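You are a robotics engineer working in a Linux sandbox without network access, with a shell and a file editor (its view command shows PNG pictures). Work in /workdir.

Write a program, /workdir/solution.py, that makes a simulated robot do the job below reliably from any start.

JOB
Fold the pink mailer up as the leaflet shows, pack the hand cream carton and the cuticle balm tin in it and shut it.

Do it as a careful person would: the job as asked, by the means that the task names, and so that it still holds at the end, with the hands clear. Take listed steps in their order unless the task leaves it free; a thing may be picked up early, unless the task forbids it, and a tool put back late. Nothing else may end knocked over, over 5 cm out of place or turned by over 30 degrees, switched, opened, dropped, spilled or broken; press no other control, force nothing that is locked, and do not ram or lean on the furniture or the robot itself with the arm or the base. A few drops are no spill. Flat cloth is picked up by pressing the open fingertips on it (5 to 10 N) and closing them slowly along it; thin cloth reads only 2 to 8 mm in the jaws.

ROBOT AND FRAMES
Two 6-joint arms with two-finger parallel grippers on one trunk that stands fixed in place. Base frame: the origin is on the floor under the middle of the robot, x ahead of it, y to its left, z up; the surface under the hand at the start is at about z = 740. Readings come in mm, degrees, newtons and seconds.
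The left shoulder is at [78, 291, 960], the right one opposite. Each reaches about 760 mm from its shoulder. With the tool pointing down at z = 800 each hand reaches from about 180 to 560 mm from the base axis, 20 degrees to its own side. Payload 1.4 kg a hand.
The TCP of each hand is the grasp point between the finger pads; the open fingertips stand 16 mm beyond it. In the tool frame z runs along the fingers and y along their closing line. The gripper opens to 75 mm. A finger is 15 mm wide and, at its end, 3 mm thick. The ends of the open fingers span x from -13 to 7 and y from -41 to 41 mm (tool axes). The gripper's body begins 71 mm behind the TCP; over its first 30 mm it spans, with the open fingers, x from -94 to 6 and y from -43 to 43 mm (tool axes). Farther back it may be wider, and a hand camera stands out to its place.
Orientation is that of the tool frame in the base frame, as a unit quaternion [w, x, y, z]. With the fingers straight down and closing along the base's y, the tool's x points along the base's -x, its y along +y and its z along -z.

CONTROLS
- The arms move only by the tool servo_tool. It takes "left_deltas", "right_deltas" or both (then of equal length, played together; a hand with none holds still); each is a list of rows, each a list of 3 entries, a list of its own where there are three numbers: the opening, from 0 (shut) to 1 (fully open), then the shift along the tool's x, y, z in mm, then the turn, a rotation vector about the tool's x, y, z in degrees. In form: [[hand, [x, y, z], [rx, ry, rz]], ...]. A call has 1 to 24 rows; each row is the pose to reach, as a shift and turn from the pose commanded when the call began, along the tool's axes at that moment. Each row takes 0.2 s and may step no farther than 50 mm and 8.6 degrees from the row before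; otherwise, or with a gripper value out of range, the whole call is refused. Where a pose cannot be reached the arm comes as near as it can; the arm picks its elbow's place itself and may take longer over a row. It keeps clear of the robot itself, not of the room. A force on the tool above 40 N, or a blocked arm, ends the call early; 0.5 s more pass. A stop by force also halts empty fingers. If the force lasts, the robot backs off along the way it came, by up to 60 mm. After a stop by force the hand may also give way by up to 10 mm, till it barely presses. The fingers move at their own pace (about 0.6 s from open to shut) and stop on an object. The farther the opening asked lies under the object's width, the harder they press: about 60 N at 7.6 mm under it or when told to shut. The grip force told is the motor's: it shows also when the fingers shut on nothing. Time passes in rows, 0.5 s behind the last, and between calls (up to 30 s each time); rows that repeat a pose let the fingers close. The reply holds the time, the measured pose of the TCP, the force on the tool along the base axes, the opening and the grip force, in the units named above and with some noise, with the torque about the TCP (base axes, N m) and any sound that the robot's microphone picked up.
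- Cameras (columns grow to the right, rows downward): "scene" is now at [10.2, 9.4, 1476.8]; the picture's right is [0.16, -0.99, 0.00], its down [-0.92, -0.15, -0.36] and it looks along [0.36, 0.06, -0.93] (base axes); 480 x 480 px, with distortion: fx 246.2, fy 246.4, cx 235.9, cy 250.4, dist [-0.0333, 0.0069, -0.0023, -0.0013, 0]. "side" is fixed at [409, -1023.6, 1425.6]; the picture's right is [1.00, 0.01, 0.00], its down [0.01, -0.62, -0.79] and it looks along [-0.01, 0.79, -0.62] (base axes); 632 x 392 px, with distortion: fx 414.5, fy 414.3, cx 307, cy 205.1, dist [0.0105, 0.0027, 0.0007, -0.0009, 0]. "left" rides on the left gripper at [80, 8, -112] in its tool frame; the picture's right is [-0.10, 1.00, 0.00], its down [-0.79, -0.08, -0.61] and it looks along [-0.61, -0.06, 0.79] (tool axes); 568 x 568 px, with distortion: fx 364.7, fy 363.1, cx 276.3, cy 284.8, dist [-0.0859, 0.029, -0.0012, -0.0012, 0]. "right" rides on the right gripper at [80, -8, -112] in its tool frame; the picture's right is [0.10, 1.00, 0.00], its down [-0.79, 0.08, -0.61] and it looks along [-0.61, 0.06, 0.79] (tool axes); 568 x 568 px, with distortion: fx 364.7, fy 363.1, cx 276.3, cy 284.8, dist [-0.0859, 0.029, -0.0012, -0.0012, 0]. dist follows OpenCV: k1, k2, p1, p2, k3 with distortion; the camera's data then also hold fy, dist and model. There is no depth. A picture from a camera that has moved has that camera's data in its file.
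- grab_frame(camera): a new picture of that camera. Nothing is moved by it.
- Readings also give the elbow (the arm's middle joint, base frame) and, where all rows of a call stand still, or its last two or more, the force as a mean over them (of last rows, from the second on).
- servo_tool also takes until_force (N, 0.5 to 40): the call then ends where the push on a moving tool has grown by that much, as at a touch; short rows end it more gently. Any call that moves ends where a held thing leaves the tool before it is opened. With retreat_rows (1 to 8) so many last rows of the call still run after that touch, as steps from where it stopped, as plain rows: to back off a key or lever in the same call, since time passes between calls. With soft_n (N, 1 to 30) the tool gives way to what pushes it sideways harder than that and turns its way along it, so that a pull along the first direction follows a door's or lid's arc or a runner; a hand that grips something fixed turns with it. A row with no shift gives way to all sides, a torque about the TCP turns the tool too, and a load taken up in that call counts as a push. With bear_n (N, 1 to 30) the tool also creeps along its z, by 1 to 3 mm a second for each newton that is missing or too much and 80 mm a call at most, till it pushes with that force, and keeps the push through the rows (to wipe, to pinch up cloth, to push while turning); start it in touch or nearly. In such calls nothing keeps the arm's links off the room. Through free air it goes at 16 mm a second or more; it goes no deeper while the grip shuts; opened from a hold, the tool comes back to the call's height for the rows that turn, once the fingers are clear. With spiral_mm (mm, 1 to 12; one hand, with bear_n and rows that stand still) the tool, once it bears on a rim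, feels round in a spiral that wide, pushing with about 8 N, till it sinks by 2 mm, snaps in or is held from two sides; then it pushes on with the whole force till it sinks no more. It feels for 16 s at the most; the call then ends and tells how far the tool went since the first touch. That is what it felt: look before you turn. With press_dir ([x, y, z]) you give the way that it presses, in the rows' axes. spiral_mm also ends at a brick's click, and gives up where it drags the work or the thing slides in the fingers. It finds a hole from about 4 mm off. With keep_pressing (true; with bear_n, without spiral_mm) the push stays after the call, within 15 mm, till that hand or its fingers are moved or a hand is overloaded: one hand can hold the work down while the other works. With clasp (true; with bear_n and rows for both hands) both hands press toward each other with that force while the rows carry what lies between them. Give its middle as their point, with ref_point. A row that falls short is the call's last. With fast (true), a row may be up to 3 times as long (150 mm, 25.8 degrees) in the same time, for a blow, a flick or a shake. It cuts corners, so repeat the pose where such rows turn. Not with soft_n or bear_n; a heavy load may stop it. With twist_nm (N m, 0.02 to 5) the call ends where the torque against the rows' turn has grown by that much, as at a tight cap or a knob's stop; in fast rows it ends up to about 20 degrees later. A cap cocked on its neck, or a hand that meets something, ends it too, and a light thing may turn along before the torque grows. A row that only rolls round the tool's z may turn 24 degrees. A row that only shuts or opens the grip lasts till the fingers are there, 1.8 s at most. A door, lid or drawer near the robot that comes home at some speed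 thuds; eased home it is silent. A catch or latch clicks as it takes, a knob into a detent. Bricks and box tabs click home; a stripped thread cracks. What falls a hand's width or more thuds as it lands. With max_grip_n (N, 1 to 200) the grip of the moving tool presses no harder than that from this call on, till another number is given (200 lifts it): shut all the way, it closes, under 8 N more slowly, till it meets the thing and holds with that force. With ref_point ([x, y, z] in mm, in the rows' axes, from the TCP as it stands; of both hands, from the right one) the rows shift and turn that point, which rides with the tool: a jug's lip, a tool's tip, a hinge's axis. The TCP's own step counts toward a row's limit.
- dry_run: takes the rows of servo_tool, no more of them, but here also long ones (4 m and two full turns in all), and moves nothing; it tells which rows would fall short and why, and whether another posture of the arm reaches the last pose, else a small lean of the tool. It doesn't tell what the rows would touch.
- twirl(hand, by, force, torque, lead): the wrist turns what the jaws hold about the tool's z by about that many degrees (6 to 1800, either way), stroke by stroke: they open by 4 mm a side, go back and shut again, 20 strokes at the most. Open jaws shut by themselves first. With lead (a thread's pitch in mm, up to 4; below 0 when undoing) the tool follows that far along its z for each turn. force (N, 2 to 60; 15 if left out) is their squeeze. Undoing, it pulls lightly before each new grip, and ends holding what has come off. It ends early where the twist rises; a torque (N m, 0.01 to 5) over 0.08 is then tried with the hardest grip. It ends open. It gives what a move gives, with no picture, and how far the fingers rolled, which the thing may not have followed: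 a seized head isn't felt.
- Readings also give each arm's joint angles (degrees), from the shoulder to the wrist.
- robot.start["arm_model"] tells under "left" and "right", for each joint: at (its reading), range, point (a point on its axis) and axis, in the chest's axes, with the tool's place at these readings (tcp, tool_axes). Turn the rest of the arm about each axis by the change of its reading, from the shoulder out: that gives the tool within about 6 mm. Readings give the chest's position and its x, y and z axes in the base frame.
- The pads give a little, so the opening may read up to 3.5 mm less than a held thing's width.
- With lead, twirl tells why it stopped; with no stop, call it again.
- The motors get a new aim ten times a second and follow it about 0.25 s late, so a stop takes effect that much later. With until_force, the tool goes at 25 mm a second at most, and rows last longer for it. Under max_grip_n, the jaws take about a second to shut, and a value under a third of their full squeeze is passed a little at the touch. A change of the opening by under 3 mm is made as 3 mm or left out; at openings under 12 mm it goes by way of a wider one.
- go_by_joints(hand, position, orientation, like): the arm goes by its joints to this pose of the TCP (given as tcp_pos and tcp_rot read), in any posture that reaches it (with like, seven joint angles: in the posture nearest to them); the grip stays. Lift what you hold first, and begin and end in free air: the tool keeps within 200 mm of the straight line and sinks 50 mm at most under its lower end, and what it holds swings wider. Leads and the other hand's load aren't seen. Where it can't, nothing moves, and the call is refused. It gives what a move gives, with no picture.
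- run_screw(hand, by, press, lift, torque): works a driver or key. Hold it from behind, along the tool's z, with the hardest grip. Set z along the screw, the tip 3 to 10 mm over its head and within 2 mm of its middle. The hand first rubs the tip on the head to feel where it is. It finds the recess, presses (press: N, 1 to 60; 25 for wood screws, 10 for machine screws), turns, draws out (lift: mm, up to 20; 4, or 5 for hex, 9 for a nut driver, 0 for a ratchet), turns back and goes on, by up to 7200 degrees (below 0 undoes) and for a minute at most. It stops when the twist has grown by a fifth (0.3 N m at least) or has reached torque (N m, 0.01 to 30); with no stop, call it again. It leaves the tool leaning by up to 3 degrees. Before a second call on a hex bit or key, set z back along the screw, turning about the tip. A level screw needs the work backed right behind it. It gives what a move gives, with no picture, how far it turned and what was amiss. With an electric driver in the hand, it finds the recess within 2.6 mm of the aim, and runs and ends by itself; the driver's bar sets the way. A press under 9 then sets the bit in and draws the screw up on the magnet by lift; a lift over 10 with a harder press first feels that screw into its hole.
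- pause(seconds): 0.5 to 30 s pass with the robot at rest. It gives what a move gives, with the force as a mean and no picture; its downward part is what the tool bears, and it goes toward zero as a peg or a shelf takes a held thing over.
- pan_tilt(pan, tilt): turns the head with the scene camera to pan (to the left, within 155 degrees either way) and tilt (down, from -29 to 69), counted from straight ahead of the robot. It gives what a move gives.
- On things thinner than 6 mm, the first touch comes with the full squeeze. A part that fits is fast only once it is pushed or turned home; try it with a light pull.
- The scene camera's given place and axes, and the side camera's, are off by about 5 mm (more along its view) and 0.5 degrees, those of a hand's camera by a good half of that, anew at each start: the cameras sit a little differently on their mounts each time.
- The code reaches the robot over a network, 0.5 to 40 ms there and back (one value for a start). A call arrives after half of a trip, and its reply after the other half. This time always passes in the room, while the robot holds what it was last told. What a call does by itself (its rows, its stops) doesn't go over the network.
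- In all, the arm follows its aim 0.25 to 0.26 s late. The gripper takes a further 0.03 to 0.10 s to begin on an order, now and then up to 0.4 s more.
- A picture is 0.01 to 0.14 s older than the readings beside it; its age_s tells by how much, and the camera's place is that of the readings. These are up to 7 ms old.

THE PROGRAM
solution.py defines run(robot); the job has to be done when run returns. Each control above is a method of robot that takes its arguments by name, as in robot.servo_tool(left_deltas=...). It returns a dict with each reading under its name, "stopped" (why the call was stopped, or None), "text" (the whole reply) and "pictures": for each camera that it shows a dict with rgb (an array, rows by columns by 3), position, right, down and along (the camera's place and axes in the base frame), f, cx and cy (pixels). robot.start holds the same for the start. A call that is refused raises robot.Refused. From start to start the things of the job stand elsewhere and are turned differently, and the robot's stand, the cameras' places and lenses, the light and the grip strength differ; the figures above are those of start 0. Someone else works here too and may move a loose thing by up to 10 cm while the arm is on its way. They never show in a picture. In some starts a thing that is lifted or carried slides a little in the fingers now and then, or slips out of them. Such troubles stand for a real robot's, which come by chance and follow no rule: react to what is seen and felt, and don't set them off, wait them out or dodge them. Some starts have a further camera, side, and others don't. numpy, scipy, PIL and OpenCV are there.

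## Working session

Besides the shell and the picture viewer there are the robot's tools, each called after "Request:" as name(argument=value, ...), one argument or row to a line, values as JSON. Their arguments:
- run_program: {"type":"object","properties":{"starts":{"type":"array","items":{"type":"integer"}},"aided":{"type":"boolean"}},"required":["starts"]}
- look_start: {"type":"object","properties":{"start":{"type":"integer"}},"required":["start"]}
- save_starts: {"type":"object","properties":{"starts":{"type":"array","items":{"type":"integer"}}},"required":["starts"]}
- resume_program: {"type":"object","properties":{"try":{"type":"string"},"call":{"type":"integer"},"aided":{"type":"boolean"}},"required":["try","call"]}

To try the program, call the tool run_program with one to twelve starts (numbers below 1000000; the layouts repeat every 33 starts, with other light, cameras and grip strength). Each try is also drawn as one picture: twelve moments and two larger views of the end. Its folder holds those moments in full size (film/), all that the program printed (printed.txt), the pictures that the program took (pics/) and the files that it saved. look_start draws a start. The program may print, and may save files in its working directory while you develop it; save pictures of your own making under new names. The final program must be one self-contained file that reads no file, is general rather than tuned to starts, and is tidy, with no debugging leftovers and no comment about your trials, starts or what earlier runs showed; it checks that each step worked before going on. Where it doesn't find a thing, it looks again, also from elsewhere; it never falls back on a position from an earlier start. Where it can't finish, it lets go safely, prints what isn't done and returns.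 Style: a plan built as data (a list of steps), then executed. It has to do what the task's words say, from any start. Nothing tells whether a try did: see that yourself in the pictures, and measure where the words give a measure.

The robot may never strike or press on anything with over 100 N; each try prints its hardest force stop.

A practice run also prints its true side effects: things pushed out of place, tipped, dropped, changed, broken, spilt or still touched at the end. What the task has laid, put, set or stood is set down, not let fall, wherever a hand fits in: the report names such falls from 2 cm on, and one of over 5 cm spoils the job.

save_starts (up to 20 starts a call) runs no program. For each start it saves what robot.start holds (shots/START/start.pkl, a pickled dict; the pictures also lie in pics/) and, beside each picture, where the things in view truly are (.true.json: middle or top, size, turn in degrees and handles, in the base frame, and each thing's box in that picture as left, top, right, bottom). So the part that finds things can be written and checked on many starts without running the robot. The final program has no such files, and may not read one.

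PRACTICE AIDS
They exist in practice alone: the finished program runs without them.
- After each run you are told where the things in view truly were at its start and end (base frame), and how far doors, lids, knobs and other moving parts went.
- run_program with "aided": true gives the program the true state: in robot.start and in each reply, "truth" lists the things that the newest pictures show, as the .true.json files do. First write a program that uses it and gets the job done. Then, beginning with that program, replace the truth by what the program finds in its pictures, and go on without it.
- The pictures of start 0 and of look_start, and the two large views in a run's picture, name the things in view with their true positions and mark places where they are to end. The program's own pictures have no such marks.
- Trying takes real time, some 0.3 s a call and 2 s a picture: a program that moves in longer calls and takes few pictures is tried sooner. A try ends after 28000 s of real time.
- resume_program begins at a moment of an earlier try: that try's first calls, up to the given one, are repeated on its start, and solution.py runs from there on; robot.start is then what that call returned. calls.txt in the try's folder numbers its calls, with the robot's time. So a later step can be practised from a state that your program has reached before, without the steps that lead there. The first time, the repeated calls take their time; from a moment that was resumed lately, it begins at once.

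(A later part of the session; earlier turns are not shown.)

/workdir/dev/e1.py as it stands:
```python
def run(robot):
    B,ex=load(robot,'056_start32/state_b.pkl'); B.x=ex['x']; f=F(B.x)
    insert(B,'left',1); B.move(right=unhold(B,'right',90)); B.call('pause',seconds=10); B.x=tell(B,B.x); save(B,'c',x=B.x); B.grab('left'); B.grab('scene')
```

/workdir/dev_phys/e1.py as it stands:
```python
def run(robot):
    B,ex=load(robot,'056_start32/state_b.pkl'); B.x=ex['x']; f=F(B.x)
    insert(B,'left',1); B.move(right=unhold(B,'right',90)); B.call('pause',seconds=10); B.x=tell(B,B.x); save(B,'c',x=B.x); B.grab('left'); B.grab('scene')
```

```bash
cd /workdir; wc -l src/*.py; cat src/k_lid.py
```

```text
   110 src/a_geometry.py
   155 src/b_arms.py
   181 src/c_motion.py
   104 src/d_mailer.py
   230 src/e_vision.py
    65 src/f_things.py
   165 src/g_eyes.py
   205 src/h_blank.py
   203 src/i_tray.py
   220 src/j_pack.py
   115 src/k_lid.py
    98 src/y_plan.py
   130 src/z_dev.py
  1981 total
# ========================================================================================================= the lid

def hold_ridge(job, hand, back):
    """Pin the box down by a side wall, outside the lid's way: one fingertip on its ridge and the other beside it."""
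    bot, k, tool = job.bot, SIDE[hand], job.box.tool([-.6 * SIDE[hand], back, -1], [0, -1, 0])
    bot.move({hand: [bot.via(hand, job.box.point(k * 125, -40, 120), tool)]})
    job.refine(hand)
    out = job.box.vector(k, 0, 0)
    tip = job.box.point(k * 89, -12, 67) - 6 * tool[:, 0] + 4 * across(tool, out)
    bot.move({hand: [Way(tip + 18 * UP, tool, 8, rows=5)]})
    bot.settle(hand)
    bot.move({hand: [Way(tip, rows=3), Way(push=-18 * UP - 1.5 * out)]})


def fold_wing(job, hand):
    """Break a wing's crease in a pinch, which spares the lid's; then push it well past square and hold it there."""
    bot, name = job.bot, f'{hand} wing'
    hold_ridge(job, OTHER[hand], .65)
    wing = Swing(job, hand, name, (SIDE[hand] * 82, TUCK - LID + 50), WING_LEAN)

    def pinch(angle, radius, width, rows=1):
        tip, out = wing.hinge + radius * wing.ray(angle) + (4 + max(0, radius - 25) * .6) * UP, wing.ray(max(angle, 12))
        return Way(tip, bot.arm[hand].eased(tip, tool_axes(-out - UP, out)), width, rows=rows)

    first = job.angle(name)
    job.expect({name: 95})
    if first < 20:
        bot.move({hand: [pinch(12, 110, 45)._replace(free=True), pinch(5, 70, 45), pinch(0, 22, 45),
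                         pinch(5, 22, 0, 4)]}, grip=25)
        bot.move({hand: [pinch(angle, 22, 0) for angle in (25, 45, 62)] + [Way(rows=3)]}, step=20)
        bot.move({hand: [Way(width=50, rows=3), pinch(45, 90, 50)]})
    bot.move({hand: [wing.behind(20, 100)._replace(free=True), wing.behind(-5, 75), wing.behind(0, 46)]})
    bot.move({hand: wing.round(42, 160)}, step=20)
    bot.wait(8)
    bot.move({hand: wing.back(42, 160) + [wing.behind(45, 100), job.lookout(hand)]}, step=20)
    bot.move({OTHER[hand]: let_up(bot, OTHER[hand], 70)})


def on_tuck(job, lid, tuck, u, along, off=0):
    """A point `off` outside the tuck flap's middle plane, `along` from its crease; and the flap's inward normal."""
    flap = panel_frames(changed(job.state, {'lid': lid, 'tuck': tuck}))['tuck']
    return flap.point(u, TUCK + along, CARD / 2 - off), flap.vector(0, 0, 1)


def over_lid(job, hand, back, side):
    """The tool with its jaws fore and aft, leaning back towards the robot and out to the hand's side."""
    k = SIDE[hand]
    return job.box.tool([-k * sin(side), cos(side) * sin(back), -cos(side) * cos(back)], [k, 0, 0])


def fold_tuck(job, hand):
    """Bend the tuck flap forwards in a pinch, then push it past square with the outer finger and hold it there."""
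    bot, u, lid, first = job.bot, SIDE[hand] * 10, job.angle('lid'), job.angle('tuck')
    hold_ridge(job, OTHER[hand], .3)

    def pinch(angle, along, width, rows=1):
        tool = over_lid(job, hand, lid + angle, np.interp(lid + angle, [16, 60], [40, 25]))
        return Way(on_tuck(job, lid, angle, u, along)[0], tool, width, rows=rows)

    def bear(lid, angle, back, side, width, moments):
        """The outer fingertip on the flap, with these moments (N mm) about the lid's crease and the flap's."""
        tip, *turned = (on_tuck(job, lid + a, angle + b, u, 36, 2)[0] for a, b in ((0, 0), (1, 0), (0, 1)))
        tool, push = over_lid(job, hand, back, side), np.linalg.lstsq(np.degrees(turned - tip), moments, rcond=1e-3)[0]
        return Way(tip - across(tool, job.box.vector(0, cos(back), sin(back))) * (width / 2 + 1.5), tool, width, push)

    start = pinch(first + 10, 100, 60)
    bot.move({hand: [bot.via(hand, start.tip + job.box.vector(9 * u, -80, -10), start.tool, 60), start,
                     pinch(first + 5, 70, 60), pinch(first, 32, 60), pinch(first, 32, 0, 5)]}, grip=25)
    job.expect({'tuck': 68, 'lid': lid})
    bot.move({hand: [pinch(angle, 32, 0) for angle in np.linspace(first, 80, 5)[1:]] + [Way(rows=10)]}, step=20)
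    bot.move({hand: [bear(lid, 84, 78, 25, 12, (100, 150)), bear(lid, 90, 72, 22, 24, (100, 180))]}, step=10)
    bot.move({hand: [bear(lid + 2, 100, 60, 15, 36, (100, 200)), bear(lid + 5, 113, 50, 15, 36, (120, 240))]}, step=15)
    bot.wait(5)
    tip = bot.aim[hand][0]
    bot.move({hand: [Way(tip + job.box.vector(0, -5, 25), push=NO_PUSH), Way(tip + job.box.vector(0, -30, 50)),
                     Way(tip + job.box.vector(3 * u, -30, 100)), job.lookout(hand)]})
    bot.move({OTHER[hand]: let_up(bot, OTHER[hand], 70)})


def shut_lid(job, hand):
    """Draw the lid down with the back finger while the front finger steers the tuck flap in, and press it home."""
    bot, k, lid, tuck = job.bot, SIDE[hand], job.angle('lid'), job.angle('tuck')
    hold_ridge(job, OTHER[hand], .3)

    def hook(angle, back, moment=0, width=72, off=2, up=0):
        """The back finger on the lid, just behind the tuck flap's crease."""
        apex, inward = on_tuck(job, angle, 0, -k * 20, 0, off)
        slope = max(angle, back)
        tip = apex + job.box.vector(0, 21 * sin(slope) - width / 2 * cos(back), up - 21 * cos(slope) - width / 2 * sin(back))
        return Way(tip, over_lid(job, hand, back, 25), width, inward * moment / (LID - 21))

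    def vee(angle, flap, along, lid_moment, flap_moment):
        """The back finger on the lid and the front finger on the tuck flap."""
        (top, down), (face, inward) = on_tuck(job, angle, 0, -k * 20, -22, 2), on_tuck(job, angle, flap, -k * 20, along, 2)
        u, on_face = job.box.vector(1, 0, 0), flap_moment / along
        on_top = max(0, lid_moment - on_face * (along + LID * cos(flap))) / (LID - 22)
        tool = tool_axes(np.cross(unit(top - face), u) * cos(15) - k * u * sin(15), k * u)
        return Way((top + face) / 2, tool, length(top - face), on_top * down + on_face * inward)

    above = hook(lid, 20, off=14, up=65)
    bot.move({hand: [bot.via(hand, above.tip + job.box.vector(k * 90, -70, 0), above.tool, 72),
                     bot.via(hand, above.tip, above.tool), hook(lid, 14, off=10)]})
    bot.settle(hand)
    job.expect({'lid': 90, 'tuck': 90})
    bot.move({hand: [hook(*row) for row in ((8, 14, 350), (20, 12, 450), (33, 8, 350, 66), (45, 2, 250, 60))
                     if row[0] > lid] + [hook(55, -2, 200, 58)]}, step=15)
    bot.move({hand: [vee(55, tuck + 12, 38, 200, 110), vee(55, 98, 35, 200, 160), vee(56, 112, 33, 200, 190), Way(rows=3),
                     vee(64, 112, 32, 210, 190), vee(73, 110, 31, 230, 190), Way(rows=2), vee(74, 100, 20, 230, 100),
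                     hook(74, 16, 230, 36), hook(74, 12, 230, 62), hook(82, 14, 300, 62), hook(91, 16, 800, 62)]}, step=15)
    bot.wait(8)
    bot.move({hand: [hook(90, 16, 0, 62), hook(90, 16, 0, 62, up=70)]})
    bot.move({OTHER[hand]: let_up(bot, OTHER[hand], 70)})
    bot.wait(5)
```

```bash
cd /workdir; cat src/y_plan.py; cat src/d_mailer.py; cat e1.py; cat src/z_dev.py
```

```text
# ============================================================================================================ plan

# A step is tried till it is done, at most `tries` times; before each try, the steps that it needs are seen to.
Step = namedtuple('Step', 'name action argument done tries needs', defaults=((),))
LIFTED, EAR_IN, PACK_TILT = 23, 70, 35


def at_least(least):
    return lambda job: all(job.angle(name) >= angle for name, angle in least.items())


def side_locked(job, hand):
    return job.angle(f'{hand} outer') > 80 and inner_bend(job, hand) > 160


def build_plan():
    aside = tuple(f'put the {thing.name} aside' for thing in (CARTON, TIN))
    sideways, facing = (*aside, 'lay the blank sideways'), (*aside, 'turn the box to face the robot')
    plan = [Step('find the blank and calibrate', Job.calibrate, (), lambda job: job.bench is not None, 3)]
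    plan += [Step(name, put_aside, (thing,), partial(ready, thing=thing), 12) for name, thing in zip(aside, (CARTON, TIN))]
    plan += [
        Step(sideways[-1], drag_blank, (), lambda job: off_pose(job, sideways_pose(job)) < 1, 10, aside),
        Step('lift the front wall', lift_front, (), at_least({'front': LIFTED}), 6, sideways),
        Step('lift the tuck flap', lift_tuck, (), at_least({'tuck': LIFTED}), 6, aside),
        Step('raise the back wall', raise_back, (), at_least({'back': 33}), 4, aside),
        Step('fold the front and the back wall up', fold_walls, (), at_least({'front': 72, 'back': 72}), 4, aside),
        Step(facing[-1], carry_box, (), lambda job: off_pose(job, facing_pose(job)) < 1 + (job.angle('left inner') > 8), 10, aside)]
    plan += [Step(f'lift the {hand} side', lift_side, (hand,), at_least({f'{hand} inner': LIFTED}), 6, facing) for hand in HANDS]
    plan += [Step(f'fold the {hand} ears in', fold_ears, (hand,),
                  at_least({f'{hand} front ear': EAR_IN, f'{hand} back ear': EAR_IN}), 4, facing) for hand in HANDS]
    plan += [Step('set the walls upright', nudge_walls, ('left',),
                  lambda job: min(job.angle('front'), job.angle('back')) > 84 - 8 * job.tries['set the walls upright'], 3, facing)]
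    plan += [Step(f'raise the {hand} side', raise_side, (hand,), at_least({f'{hand} outer': 35}), 4, facing) for hand in HANDS]
    plan += [Step(f'roll the {hand} side in', roll_side, (hand,), partial(side_locked, hand=hand), 4,
                  (*facing, f'fold the {hand} ears in', f'raise the {hand} side')) for hand in HANDS]
    plan += [Step(f'pack the {thing.name}', pack, (thing,), partial(packed, thing=thing), 6, facing) for thing in (CARTON, TIN)]
    plan += [Step(f'fold the {hand} wing', fold_wing, (hand,), at_least({f'{hand} wing': 86}), 4, facing) for hand in HANDS]
    plan += [Step('fold the tuck flap', fold_tuck, ('left',), at_least({'tuck': 56}), 4, facing),
             Step('shut the lid', shut_lid, ('left',), at_least({'lid': 84}), 4)]
    return plan


PLAN = build_plan()


def back_off(job):
    """Let go and draw the hands back out of the work."""
    bot = job.bot
    if bot.carrying and bot.opening(bot.carrying.hand) > 15:
        with suppress(Trouble):
            put_back(bot)
    bot.carrying = None
    for hand in sorted(HANDS, key=lambda hand: -bot.tip(hand)[0][2]):
        tip, tool = bot.tip(hand)
        width = min(75, bot.opening(hand) + 20) if bot.opening(hand) > 1.5 or tip[2] > TABLE + 90 else 0
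        ways = [Way(tip, tool, width, NO_PUSH, 3), Way(tip - 50 * tool[:, 2]),
                bot.via(hand, tip - 50 * tool[:, 2] + 80 * UP, tool)]
        for way in ways if tip[2] < TABLE + 185 or bot.opening(hand) < 70 else []:
            with suppress(Trouble):
                bot.move({hand: [way]}, step=20)


def attempt(job, step):
    job.tries[step.name] += 1
    try:
        step.action(job, *step.argument)
    except Trouble as trouble:
        print(f'{step.name}: {trouble}')
        back_off(job)
    if job.bench is not None:
        try:
            job.look()
        except Trouble as trouble:
            print(f'after "{step.name}": {trouble}')
            back_off(job)
            job.look_again()


def achieve(job, step):
    while not step.done(job):
        if job.tries[step.name] >= step.tries:
            raise Trouble(f'could not {step.name}')
        for need in (other for other in PLAN if other.name in step.needs):
            achieve(job, need)
        attempt(job, step)


def run(robot):
    job, undone = Job(robot), list(PLAN)
    try:
        while undone:
            achieve(job, undone[0])
            undone.pop(0)
    except Trouble as trouble:
        print(f'Stopped: {trouble}. Not done: {"; ".join(step.name for step in undone)}.')
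        back_off(job)
    with suppress(Trouble):
        job.park()
# ========================================================================================================= mailer

CARD = 3.0
WALL, LID, SIDE_WALL, RIDGE, FRONT = 56.5, 109.5, 93.3, 163.1, -56.5
TUCK = 229.2

Panel = namedtuple('Panel', 'parent hinge outward outline')


def arc(u, v, radius, first, last):
    return [(u + radius * cos(a), v + radius * sin(a)) for a in np.linspace(first, last, 4)]


def mirrored(half):
    return half + [(-u, v) for u, v in half[::-1]]


def blank_panels():
    """The panels of the flat blank, each after the one that it hangs on."""
    panels = {
        'floor': Panel(None, None, None, mirrored([(SIDE_WALL, -WALL), (SIDE_WALL, WALL)])),
        'front': Panel('floor', (0, -WALL), (0, -1), mirrored(arc(0, -119, 10, 75, 0) + [(90, -119), (90, -WALL)])),
        'back': Panel('floor', (0, WALL), (0, 1), mirrored([(90, WALL), (90, TUCK - LID)])),
        'lid': Panel('back', (0, TUCK - LID), (0, 1), mirrored([(82, TUCK - LID), (82, TUCK)])),
        'tuck': Panel('lid', (0, TUCK), (0, 1), mirrored([(78, TUCK)] + arc(58, 265, 20, 0, 90)))}
    ear = [(90, 117), (118, 115.3), (142, 101.7), (142, 63.5), (138.5, 60), (90, 60)]
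    wing = [(82, 121.5), (90, 122.5), (100, 126.2), (114.2, 137), (125.7, 151.2), (136, 169.5), (136, 203), (82, 221)]
    for hand, k in SIDE.items():
        for name, parent, outline in (
                ('front ear', 'front', [(u, -v) for u, v in ear]), ('back ear', 'back', ear), ('wing', 'lid', wing),
                ('outer', 'floor', [(SIDE_WALL, -58), (156.3, -58), (156.3, 58), (SIDE_WALL, 58)]),
                ('top', f'{hand} outer', [(156.3, -54), (RIDGE, -54), (RIDGE, 54), (156.3, 54)]),
                ('inner', f'{hand} top', [(RIDGE, -54), (223, -51.5), (223, 51.5), (RIDGE, 54)])):
            panels[f'{hand} {name}'] = Panel(parent, (k * outline[0][0], 0), (k, 0), [(k * u, v) for u, v in outline])
    return {name: panel._replace(outline=np.array(panel.outline, float)) for name, panel in panels.items()}


PANELS = blank_panels()
CREASES = list(PANELS)[1:]
SLOT = {name: 3 + i for i, name in enumerate(CREASES)}      # a state is the floor's x, y and turn, then the creases


def changed(state, angles):
    state = state.copy()
    for name, angle in angles.items():
        state[SLOT[name]] = angle
    return state


def panel_frames(state):
    """Where each panel is: a frame that takes its points from the flat blank into the room."""
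    frames = {'floor': frame_at(state)}
    for name in CREASES:
        panel = PANELS[name]
        parent, hinge = frames[panel.parent], np.array([*panel.hinge, CARD / 2])
        fold = turn([panel.outward[1], -panel.outward[0], 0], state[SLOT[name]])
        frames[name] = Frame(parent.point(*(hinge - fold @ hinge)), parent.axes @ fold)
    return frames


def panel_corners(state, z=CARD / 2):
    return [frame.origin + np.c_[panel.outline, np.full(len(panel.outline), z)] @ frame.axes.T
            for panel, frame in zip(PANELS.values(), panel_frames(state).values())]


def rim_samples():
    """Points along the panels' edges: u, v, the outward normal, the panel, and whether the edge is a cut one."""
    samples = []
    for index, (name, panel) in enumerate(PANELS.items()):
        hinges = [p for p in PANELS.values() if p.parent and (p is panel or p.parent == name)]
        ring = panel.outline if cv2.contourArea(np.float32(panel.outline), True) > 0 else panel.outline[::-1]
        for a, b in zip(ring, np.roll(ring, -1, 0)):
            span, along = length(b - a) - 5, unit(b - a)
            cut = all(abs(np.dot((a + b) / 2 - p.hinge, p.outward)) > .5 for p in hinges)
            for s in np.linspace(0, span, int(span / 5) + 1) if span >= 1 else []:
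                u, v = a + along * (s + 2.5)
                if not (abs(u) > 222 and 14 < abs(v) < 44):     # the tabs
                    samples.append([u, v, along[1], -along[0], index, cut])
    return np.array(samples)


RIM = rim_samples()


def placed(frames, points, index):
    """Points of the flat blank, each on the panel of that index, in the room."""
    axes, origins = np.array([f.axes for f in frames.values()]), np.array([f.origin for f in frames.values()])
    return np.einsum('nij,nj->ni', axes[index], points) + origins[index]


def first_hit(frames, origin, rays, skip):
    """How far along each ray the first panel lies, leaving out the panel of index skip."""
    nearest = np.full(len(rays), np.inf)
    for index, (panel, frame) in enumerate(zip(PANELS.values(), frames.values())):
        start, along = frame.local(origin), rays @ frame.axes
        far = (np.array([[0], [CARD]]) - start[2]) / np.where(np.abs(along[:, 2]) < 1e-9, 1e-9, along[:, 2])
        u, v = ((start[i] + along[:, i] * far)[..., None] for i in (0, 1))
        (u0, v0), (u1, v1) = panel.outline.T, np.roll(panel.outline, -1, 0).T
        crossings = ((v0 > v) != (v1 > v)) & (u < u0 + (v - v0) * (u1 - u0) / (v1 - v0 + 1e-9))
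        hit = (crossings.sum(-1) % 2 == 1) & (far > 0) & (skip != index)
        nearest = np.minimum(nearest, np.where(hit, far, np.inf).min(0))
    return nearest


PLAN[:]=[s._replace(tries=1) if s.name.startswith(('fold the left wing','fold the right wing','fold the tuck','shut')) else s for s in PLAN]
D.traced={'fold the tuck':7,'shut':6}; D.cams=('side','scene')
# ---- dev hooks
import pickle,os,time,traceback,sys,glob,gzip
np.set_printoptions(precision=1,suppress=True,linewidth=200)
class D: calls=0; T={}; fresh={}; off=None; out=None; top=None; depth=0; subst=True; stop=None; skip=None
def log(*a):
    D.out=D.out or open('log.txt','w'); print(D.calls,*a,file=D.out,flush=True)
_call=Bot.call
def call(self,control,**kw):
    before={h:read_pose(self.readings,h) for h in HANDS}
    try: r=_call(self,control,**kw)
    except Trouble as e: log('  !! REFUSED',e); raise
    finally: D.calls+=1
    for h in HANDS:
        if h+'_deltas' in kw and (self.push[h].any() or r['stopped']) and length(self.sent[h][0]-before[h][0])>45:
            now=read_pose(self.readings,h); print(D.calls,h,'B' if 'blocked' in (r['stopped'] or '') else 'S' if r['stopped'] else '-','rows',len(kw[h+'_deltas']),'cmd %.0f'%length(kw[h+'_deltas'][-1][1]),'moved %.0f'%length(now[0]-before[h][0]),'lag %.0f %.0f'%(length(self.sent[h][0]-now[0]),angle_between(self.sent[h][1],now[1])),'F %.0f'%length(r[h+'_wrist_force']),self.sent_q[h]-self.joints(h),file=open('push.txt','a'))
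    if control=='go_by_joints' and length(read_pose(self.readings,kw['hand'])[0]-kw['position'])>3: log('  !! rebase moved',kw['hand'],read_pose(self.readings,kw['hand'])[0]-kw['position'])
    for t in r.get('truth',[]) if control=='grab_frame' else []: D.T[t['name']]=t; D.fresh[t['name']]=D.calls
    odd=[l for l in r['text'].split('\n') if l and not l.startswith(('t:','left_','right_','chest','head','left joints','right joints','stops so','picture','left camera','right camera'))]
    if control!='grab_frame' and (odd or r['stopped']): log('  !!',[o[:170] for o in odd])
    return r
Bot.call=call
def zipped(p):
    p=dict(p); p['rgb']=cv2.imencode('.png',p['rgb'])[1]; return p
_vinit=View.__init__
def vinit(self,picture,place,slack): _vinit(self,picture,place,slack); self.picture=picture
View.__init__=vinit
def keep(tag,views,**extra):
    pickle.dump(dict(views=[(zipped(v.picture),v.place,v.slack) for v in views],T=dict(D.T),fresh=dict(D.fresh),calls=D.calls,off=D.off,**extra),open(f'k{D.calls:04d}_{tag}.pkl','wb'))
def true_name(n):
    w=n.split(); return 'pink mailer '+({'front':'front wall','back':'back wall','lid':'lid','tuck':'tuck flap'}.get(n) or w[0]+' '+{'outer':'outer wall','top':'wall top','inner':'inner wall','wing':'lid wing'}.get(w[1],' '.join(w[1:])))
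def to_cal(t):
    p=np.array([*t['centre'][:2],t['yaw']],float)
    if D.off is None: return p
    a,b=D.off; return np.r_[b[:2]+turn(UP,b[2]-a[2])[:2,:2]@(p[:2]-a[:2]),p[2]+b[2]-a[2]]
def true_state(like,age=4):
    if 'pink mailer' not in D.T: return None
    x=np.r_[to_cal(D.T['pink mailer']),[D.T[true_name(n)]['now'] if D.fresh.get(true_name(n),-99)>=D.calls-age else np.nan for n in CREASES]]
    x[2]=like[2]+wrap(x[2]-like[2]); return x
SHORT=[''.join(w[0] for w in n.split()).upper() if ' ' in n else n for n in CREASES]
def show(x,t=None):
    if t is None: return f'{x[:3]} '+' '.join(f'{n}={a:.0f}' for n,a in zip(SHORT,x[3:]) if a>2.5)
    return f'{t[:3]} err{x[:3]-t[:3]} '+' '.join(f'{n}={b:.0f}'+(f'({a-b:+.0f})' if abs(a-b)>2.5 else '') if b==b else f'{n}~{a:.0f}' for n,a,b in zip(SHORT,x[3:],t[3:]) if a>2.5 or b>2.5)
_calibrate=Job.calibrate
def calibrate(self):
    _calibrate(self)
    if 'pink mailer' in D.T: D.off=(to_cal(D.T['pink mailer']),self.state[:3].copy()); D.off[0][2]=D.off[1][2]+wrap(D.off[0][2]-D.off[1][2]); log('offset',D.off[1]-D.off[0])
    log('blank',self.state[:3],'edge',self.bench.edge,'lead',self.lead,things(self))
def things(job): return ' '.join(f"{t.name[-6:]} {job.things.get(t.name)}"+(f" true {to_cal(D.T[t.name])}" if t.name in D.T else '') for t in (CARTON,TIN))
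PLAN[0]=PLAN[0]._replace(action=calibrate)
_interpret=Job.interpret
def interpret(self,views,*a):
    prior,moved,c=self.state.copy(),set(self.moved),time.process_time(); t=true_state(prior); keep('look',views,prior=prior,moved=moved,true=t,things=dict(self.things))
    try: _interpret(self,views,*a); bad=None
    except Trouble as e: bad=e
    log(f'  look {time.process_time()-c:.1f}s',bad or '',show(self.state,t))
    if t is not None and D.subst:
        e=np.nan_to_num(self.state-t)
        for h in HANDS: e[SLOT[h+' inner']]+=e[SLOT[h+' top']]; e[SLOT[h+' top']]=0
        e=np.abs(e); wrong=e>np.r_[9,9,3,np.full(len(CREASES),12)]
        if bad or wrong.any(): log('  SUBST',[n for n,w in zip(['x','y','yaw']+SHORT,wrong) if w]); self.state=np.where(np.isnan(t),self.state,t); self.moved=set()
    elif bad: raise bad
Job.interpret=interpret
_refine=Job.refine
def refine(self,hand,*a):
    prior=self.state.copy(); got=[]; view=self.view; self.view=lambda c:got.append(view(c)) or got[-1]
    try: return _refine(self,hand,*a)
    finally: del self.view; t=true_state(prior,1); keep('refine',got,prior=prior,true=t); log('  refine',hand,self.state[:3]-prior[:3],'' if t is None else f'err {self.state[:3]-t[:3]}')
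Job.refine=refine
_search=search_thing
def search_thing(view,bench,thing,pose,*a):
    p,s=_search(view,bench,thing,pose,*a); log('  thing',thing.name[-6:],p,f'{s:.2f}','err %s'%(p-to_cal(D.T[thing.name])) if thing.name in D.T else '')
    if view.focal[0]>300: keep('thing',[view],name=thing.name,pose=pose,args=a)
    return p,s
def dump(job):
    b=job.bot; return dict(job={k:v for k,v in vars(job).items() if k not in('bot','bench')},bench=job.bench and vars(job.bench),bot={k:v for k,v in vars(b).items() if k not in('robot','arm','readings')},
        readings={k:v for k,v in b.readings.items() if k not in('pictures','truth')},arm={h:vars(a) for h,a in b.arm.items()},D={k:getattr(D,k) for k in('calls','T','fresh','off','top')})
def undump(job,s,robot):
    vars(job).update(s['job']); job.packed=set(getattr(job,'packed',())); job.bench=Bench.__new__(Bench); vars(job.bench).update(s['bench']); job.bot=b=Bot.__new__(Bot); vars(b).update(s['bot']); b.robot=robot; b.readings=s['readings']; b.arm={}
    for h in HANDS: b.arm[h]=Arm.__new__(Arm); vars(b.arm[h]).update(s['arm'][h])
    for k,v in s['D'].items(): setattr(D,k,v)
def tag(r): return f"{r['t']:.1f}_{r['left_tcp_pos'][0]:.1f}_{r['right_tcp_pos'][1]:.1f}"
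_init=Job.__init__
def init(self,robot):
    if robot.start['t']==0: return _init(self,robot)
    me=np.float64(tag(robot.start).split('_')); f=min(sorted(glob.glob('/workdir/runs/*/s0*.gz'))[::-1],key=lambda f:length(np.float64(os.path.basename(f)[:-3].split('_')[1:])-me)); log(me); undump(self,pickle.load(gzip.open(f)),robot); D.skip=D.top; log('resumed',f); self.bot.readings.update(robot.start); self.bot.restart(); resumed(self)
def resumed(job): pass
Job.__init__=init
class Halt(BaseException): pass
_achieve=achieve
def achieve(job,step):
    if D.skip and D.skip!=step.name: return
    D.skip=None
    if not D.depth:
        D.top=step.name
        if D.stop and step.name.startswith(D.stop): save(job); raise Halt
    D.depth+=1
    try: _achieve(job,step)
    finally: D.depth-=1
def save(job):
    if job.bench: pickle.dump(dump(job),gzip.open(f's{D.calls:04d}_{tag(job.bot.readings)}.gz','wb',1))
_attempt=attempt
def attempt(job,step):
    save(job); log('STEP',step.name,f"t={job.bot.readings['t']:.0f}"); _attempt(job,step)
_print=print
def print(*a,**k):
    if 'file' not in k: log('PRINT',*a)
    _print(*a,**k)
_run=run
def run(robot):
    try: _run(robot); log('END')
    except Halt: log('HALT')
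    except Exception: log(traceback.format_exc()); raise
D.trace=0; D.job=None; D.cams=()
def loc(p): return frame_at(D.tx).local(p)
def trace(bot,r,hands,note=''):
    for c in D.cams: r=bot.call('grab_frame',camera=c)
    for t in r.get('truth',[]): D.T[t['name']]=t; D.fresh[t['name']]=D.calls
    x=true_state(D.job.state,len(D.cams)); D.tx=x
    log('   >',note,x[:3],' '.join(f'{n}={a:.0f}' for n,a in zip(SHORT,x[3:]) if abs(a)>2.5),'|',*[f"{h[0]}{loc(bot.tip(h)[0]).round()} d{(bot.tip(h)[0]-bot.arm[h].pose(bot.sent_q[h])[0]-bot.arm[h].pose(bot.sent_q[h])[1]@TIP-(bot.tip(h)[0]-read_pose(bot.readings,h)[0]-read_pose(bot.readings,h)[1]@TIP))@D.job.box.axes} w{bot.opening(h):.0f}".replace('. ',' ').replace('.]',']') for h in hands])
_send=Bot.send
def send(self,rows,*a,**o):
    if not D.trace or not rows: return _send(self,rows,*a,**o)
    for k in range(0,max(map(len,rows.values())),D.trace):
        try: _send(self,{h:r[k:k+D.trace] for h,r in rows.items()},*a,**o)
        finally: trace(self,self.readings,[h for h in HANDS if self.tip(h)[0][2]<TABLE+190])
Bot.send=send
D.traced={}
_attempt2=attempt
def attempt(job,step):
    D.job=job; D.trace=next((v for k,v in D.traced.items() if step.name.startswith(k)),0); _attempt2(job,step)
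```

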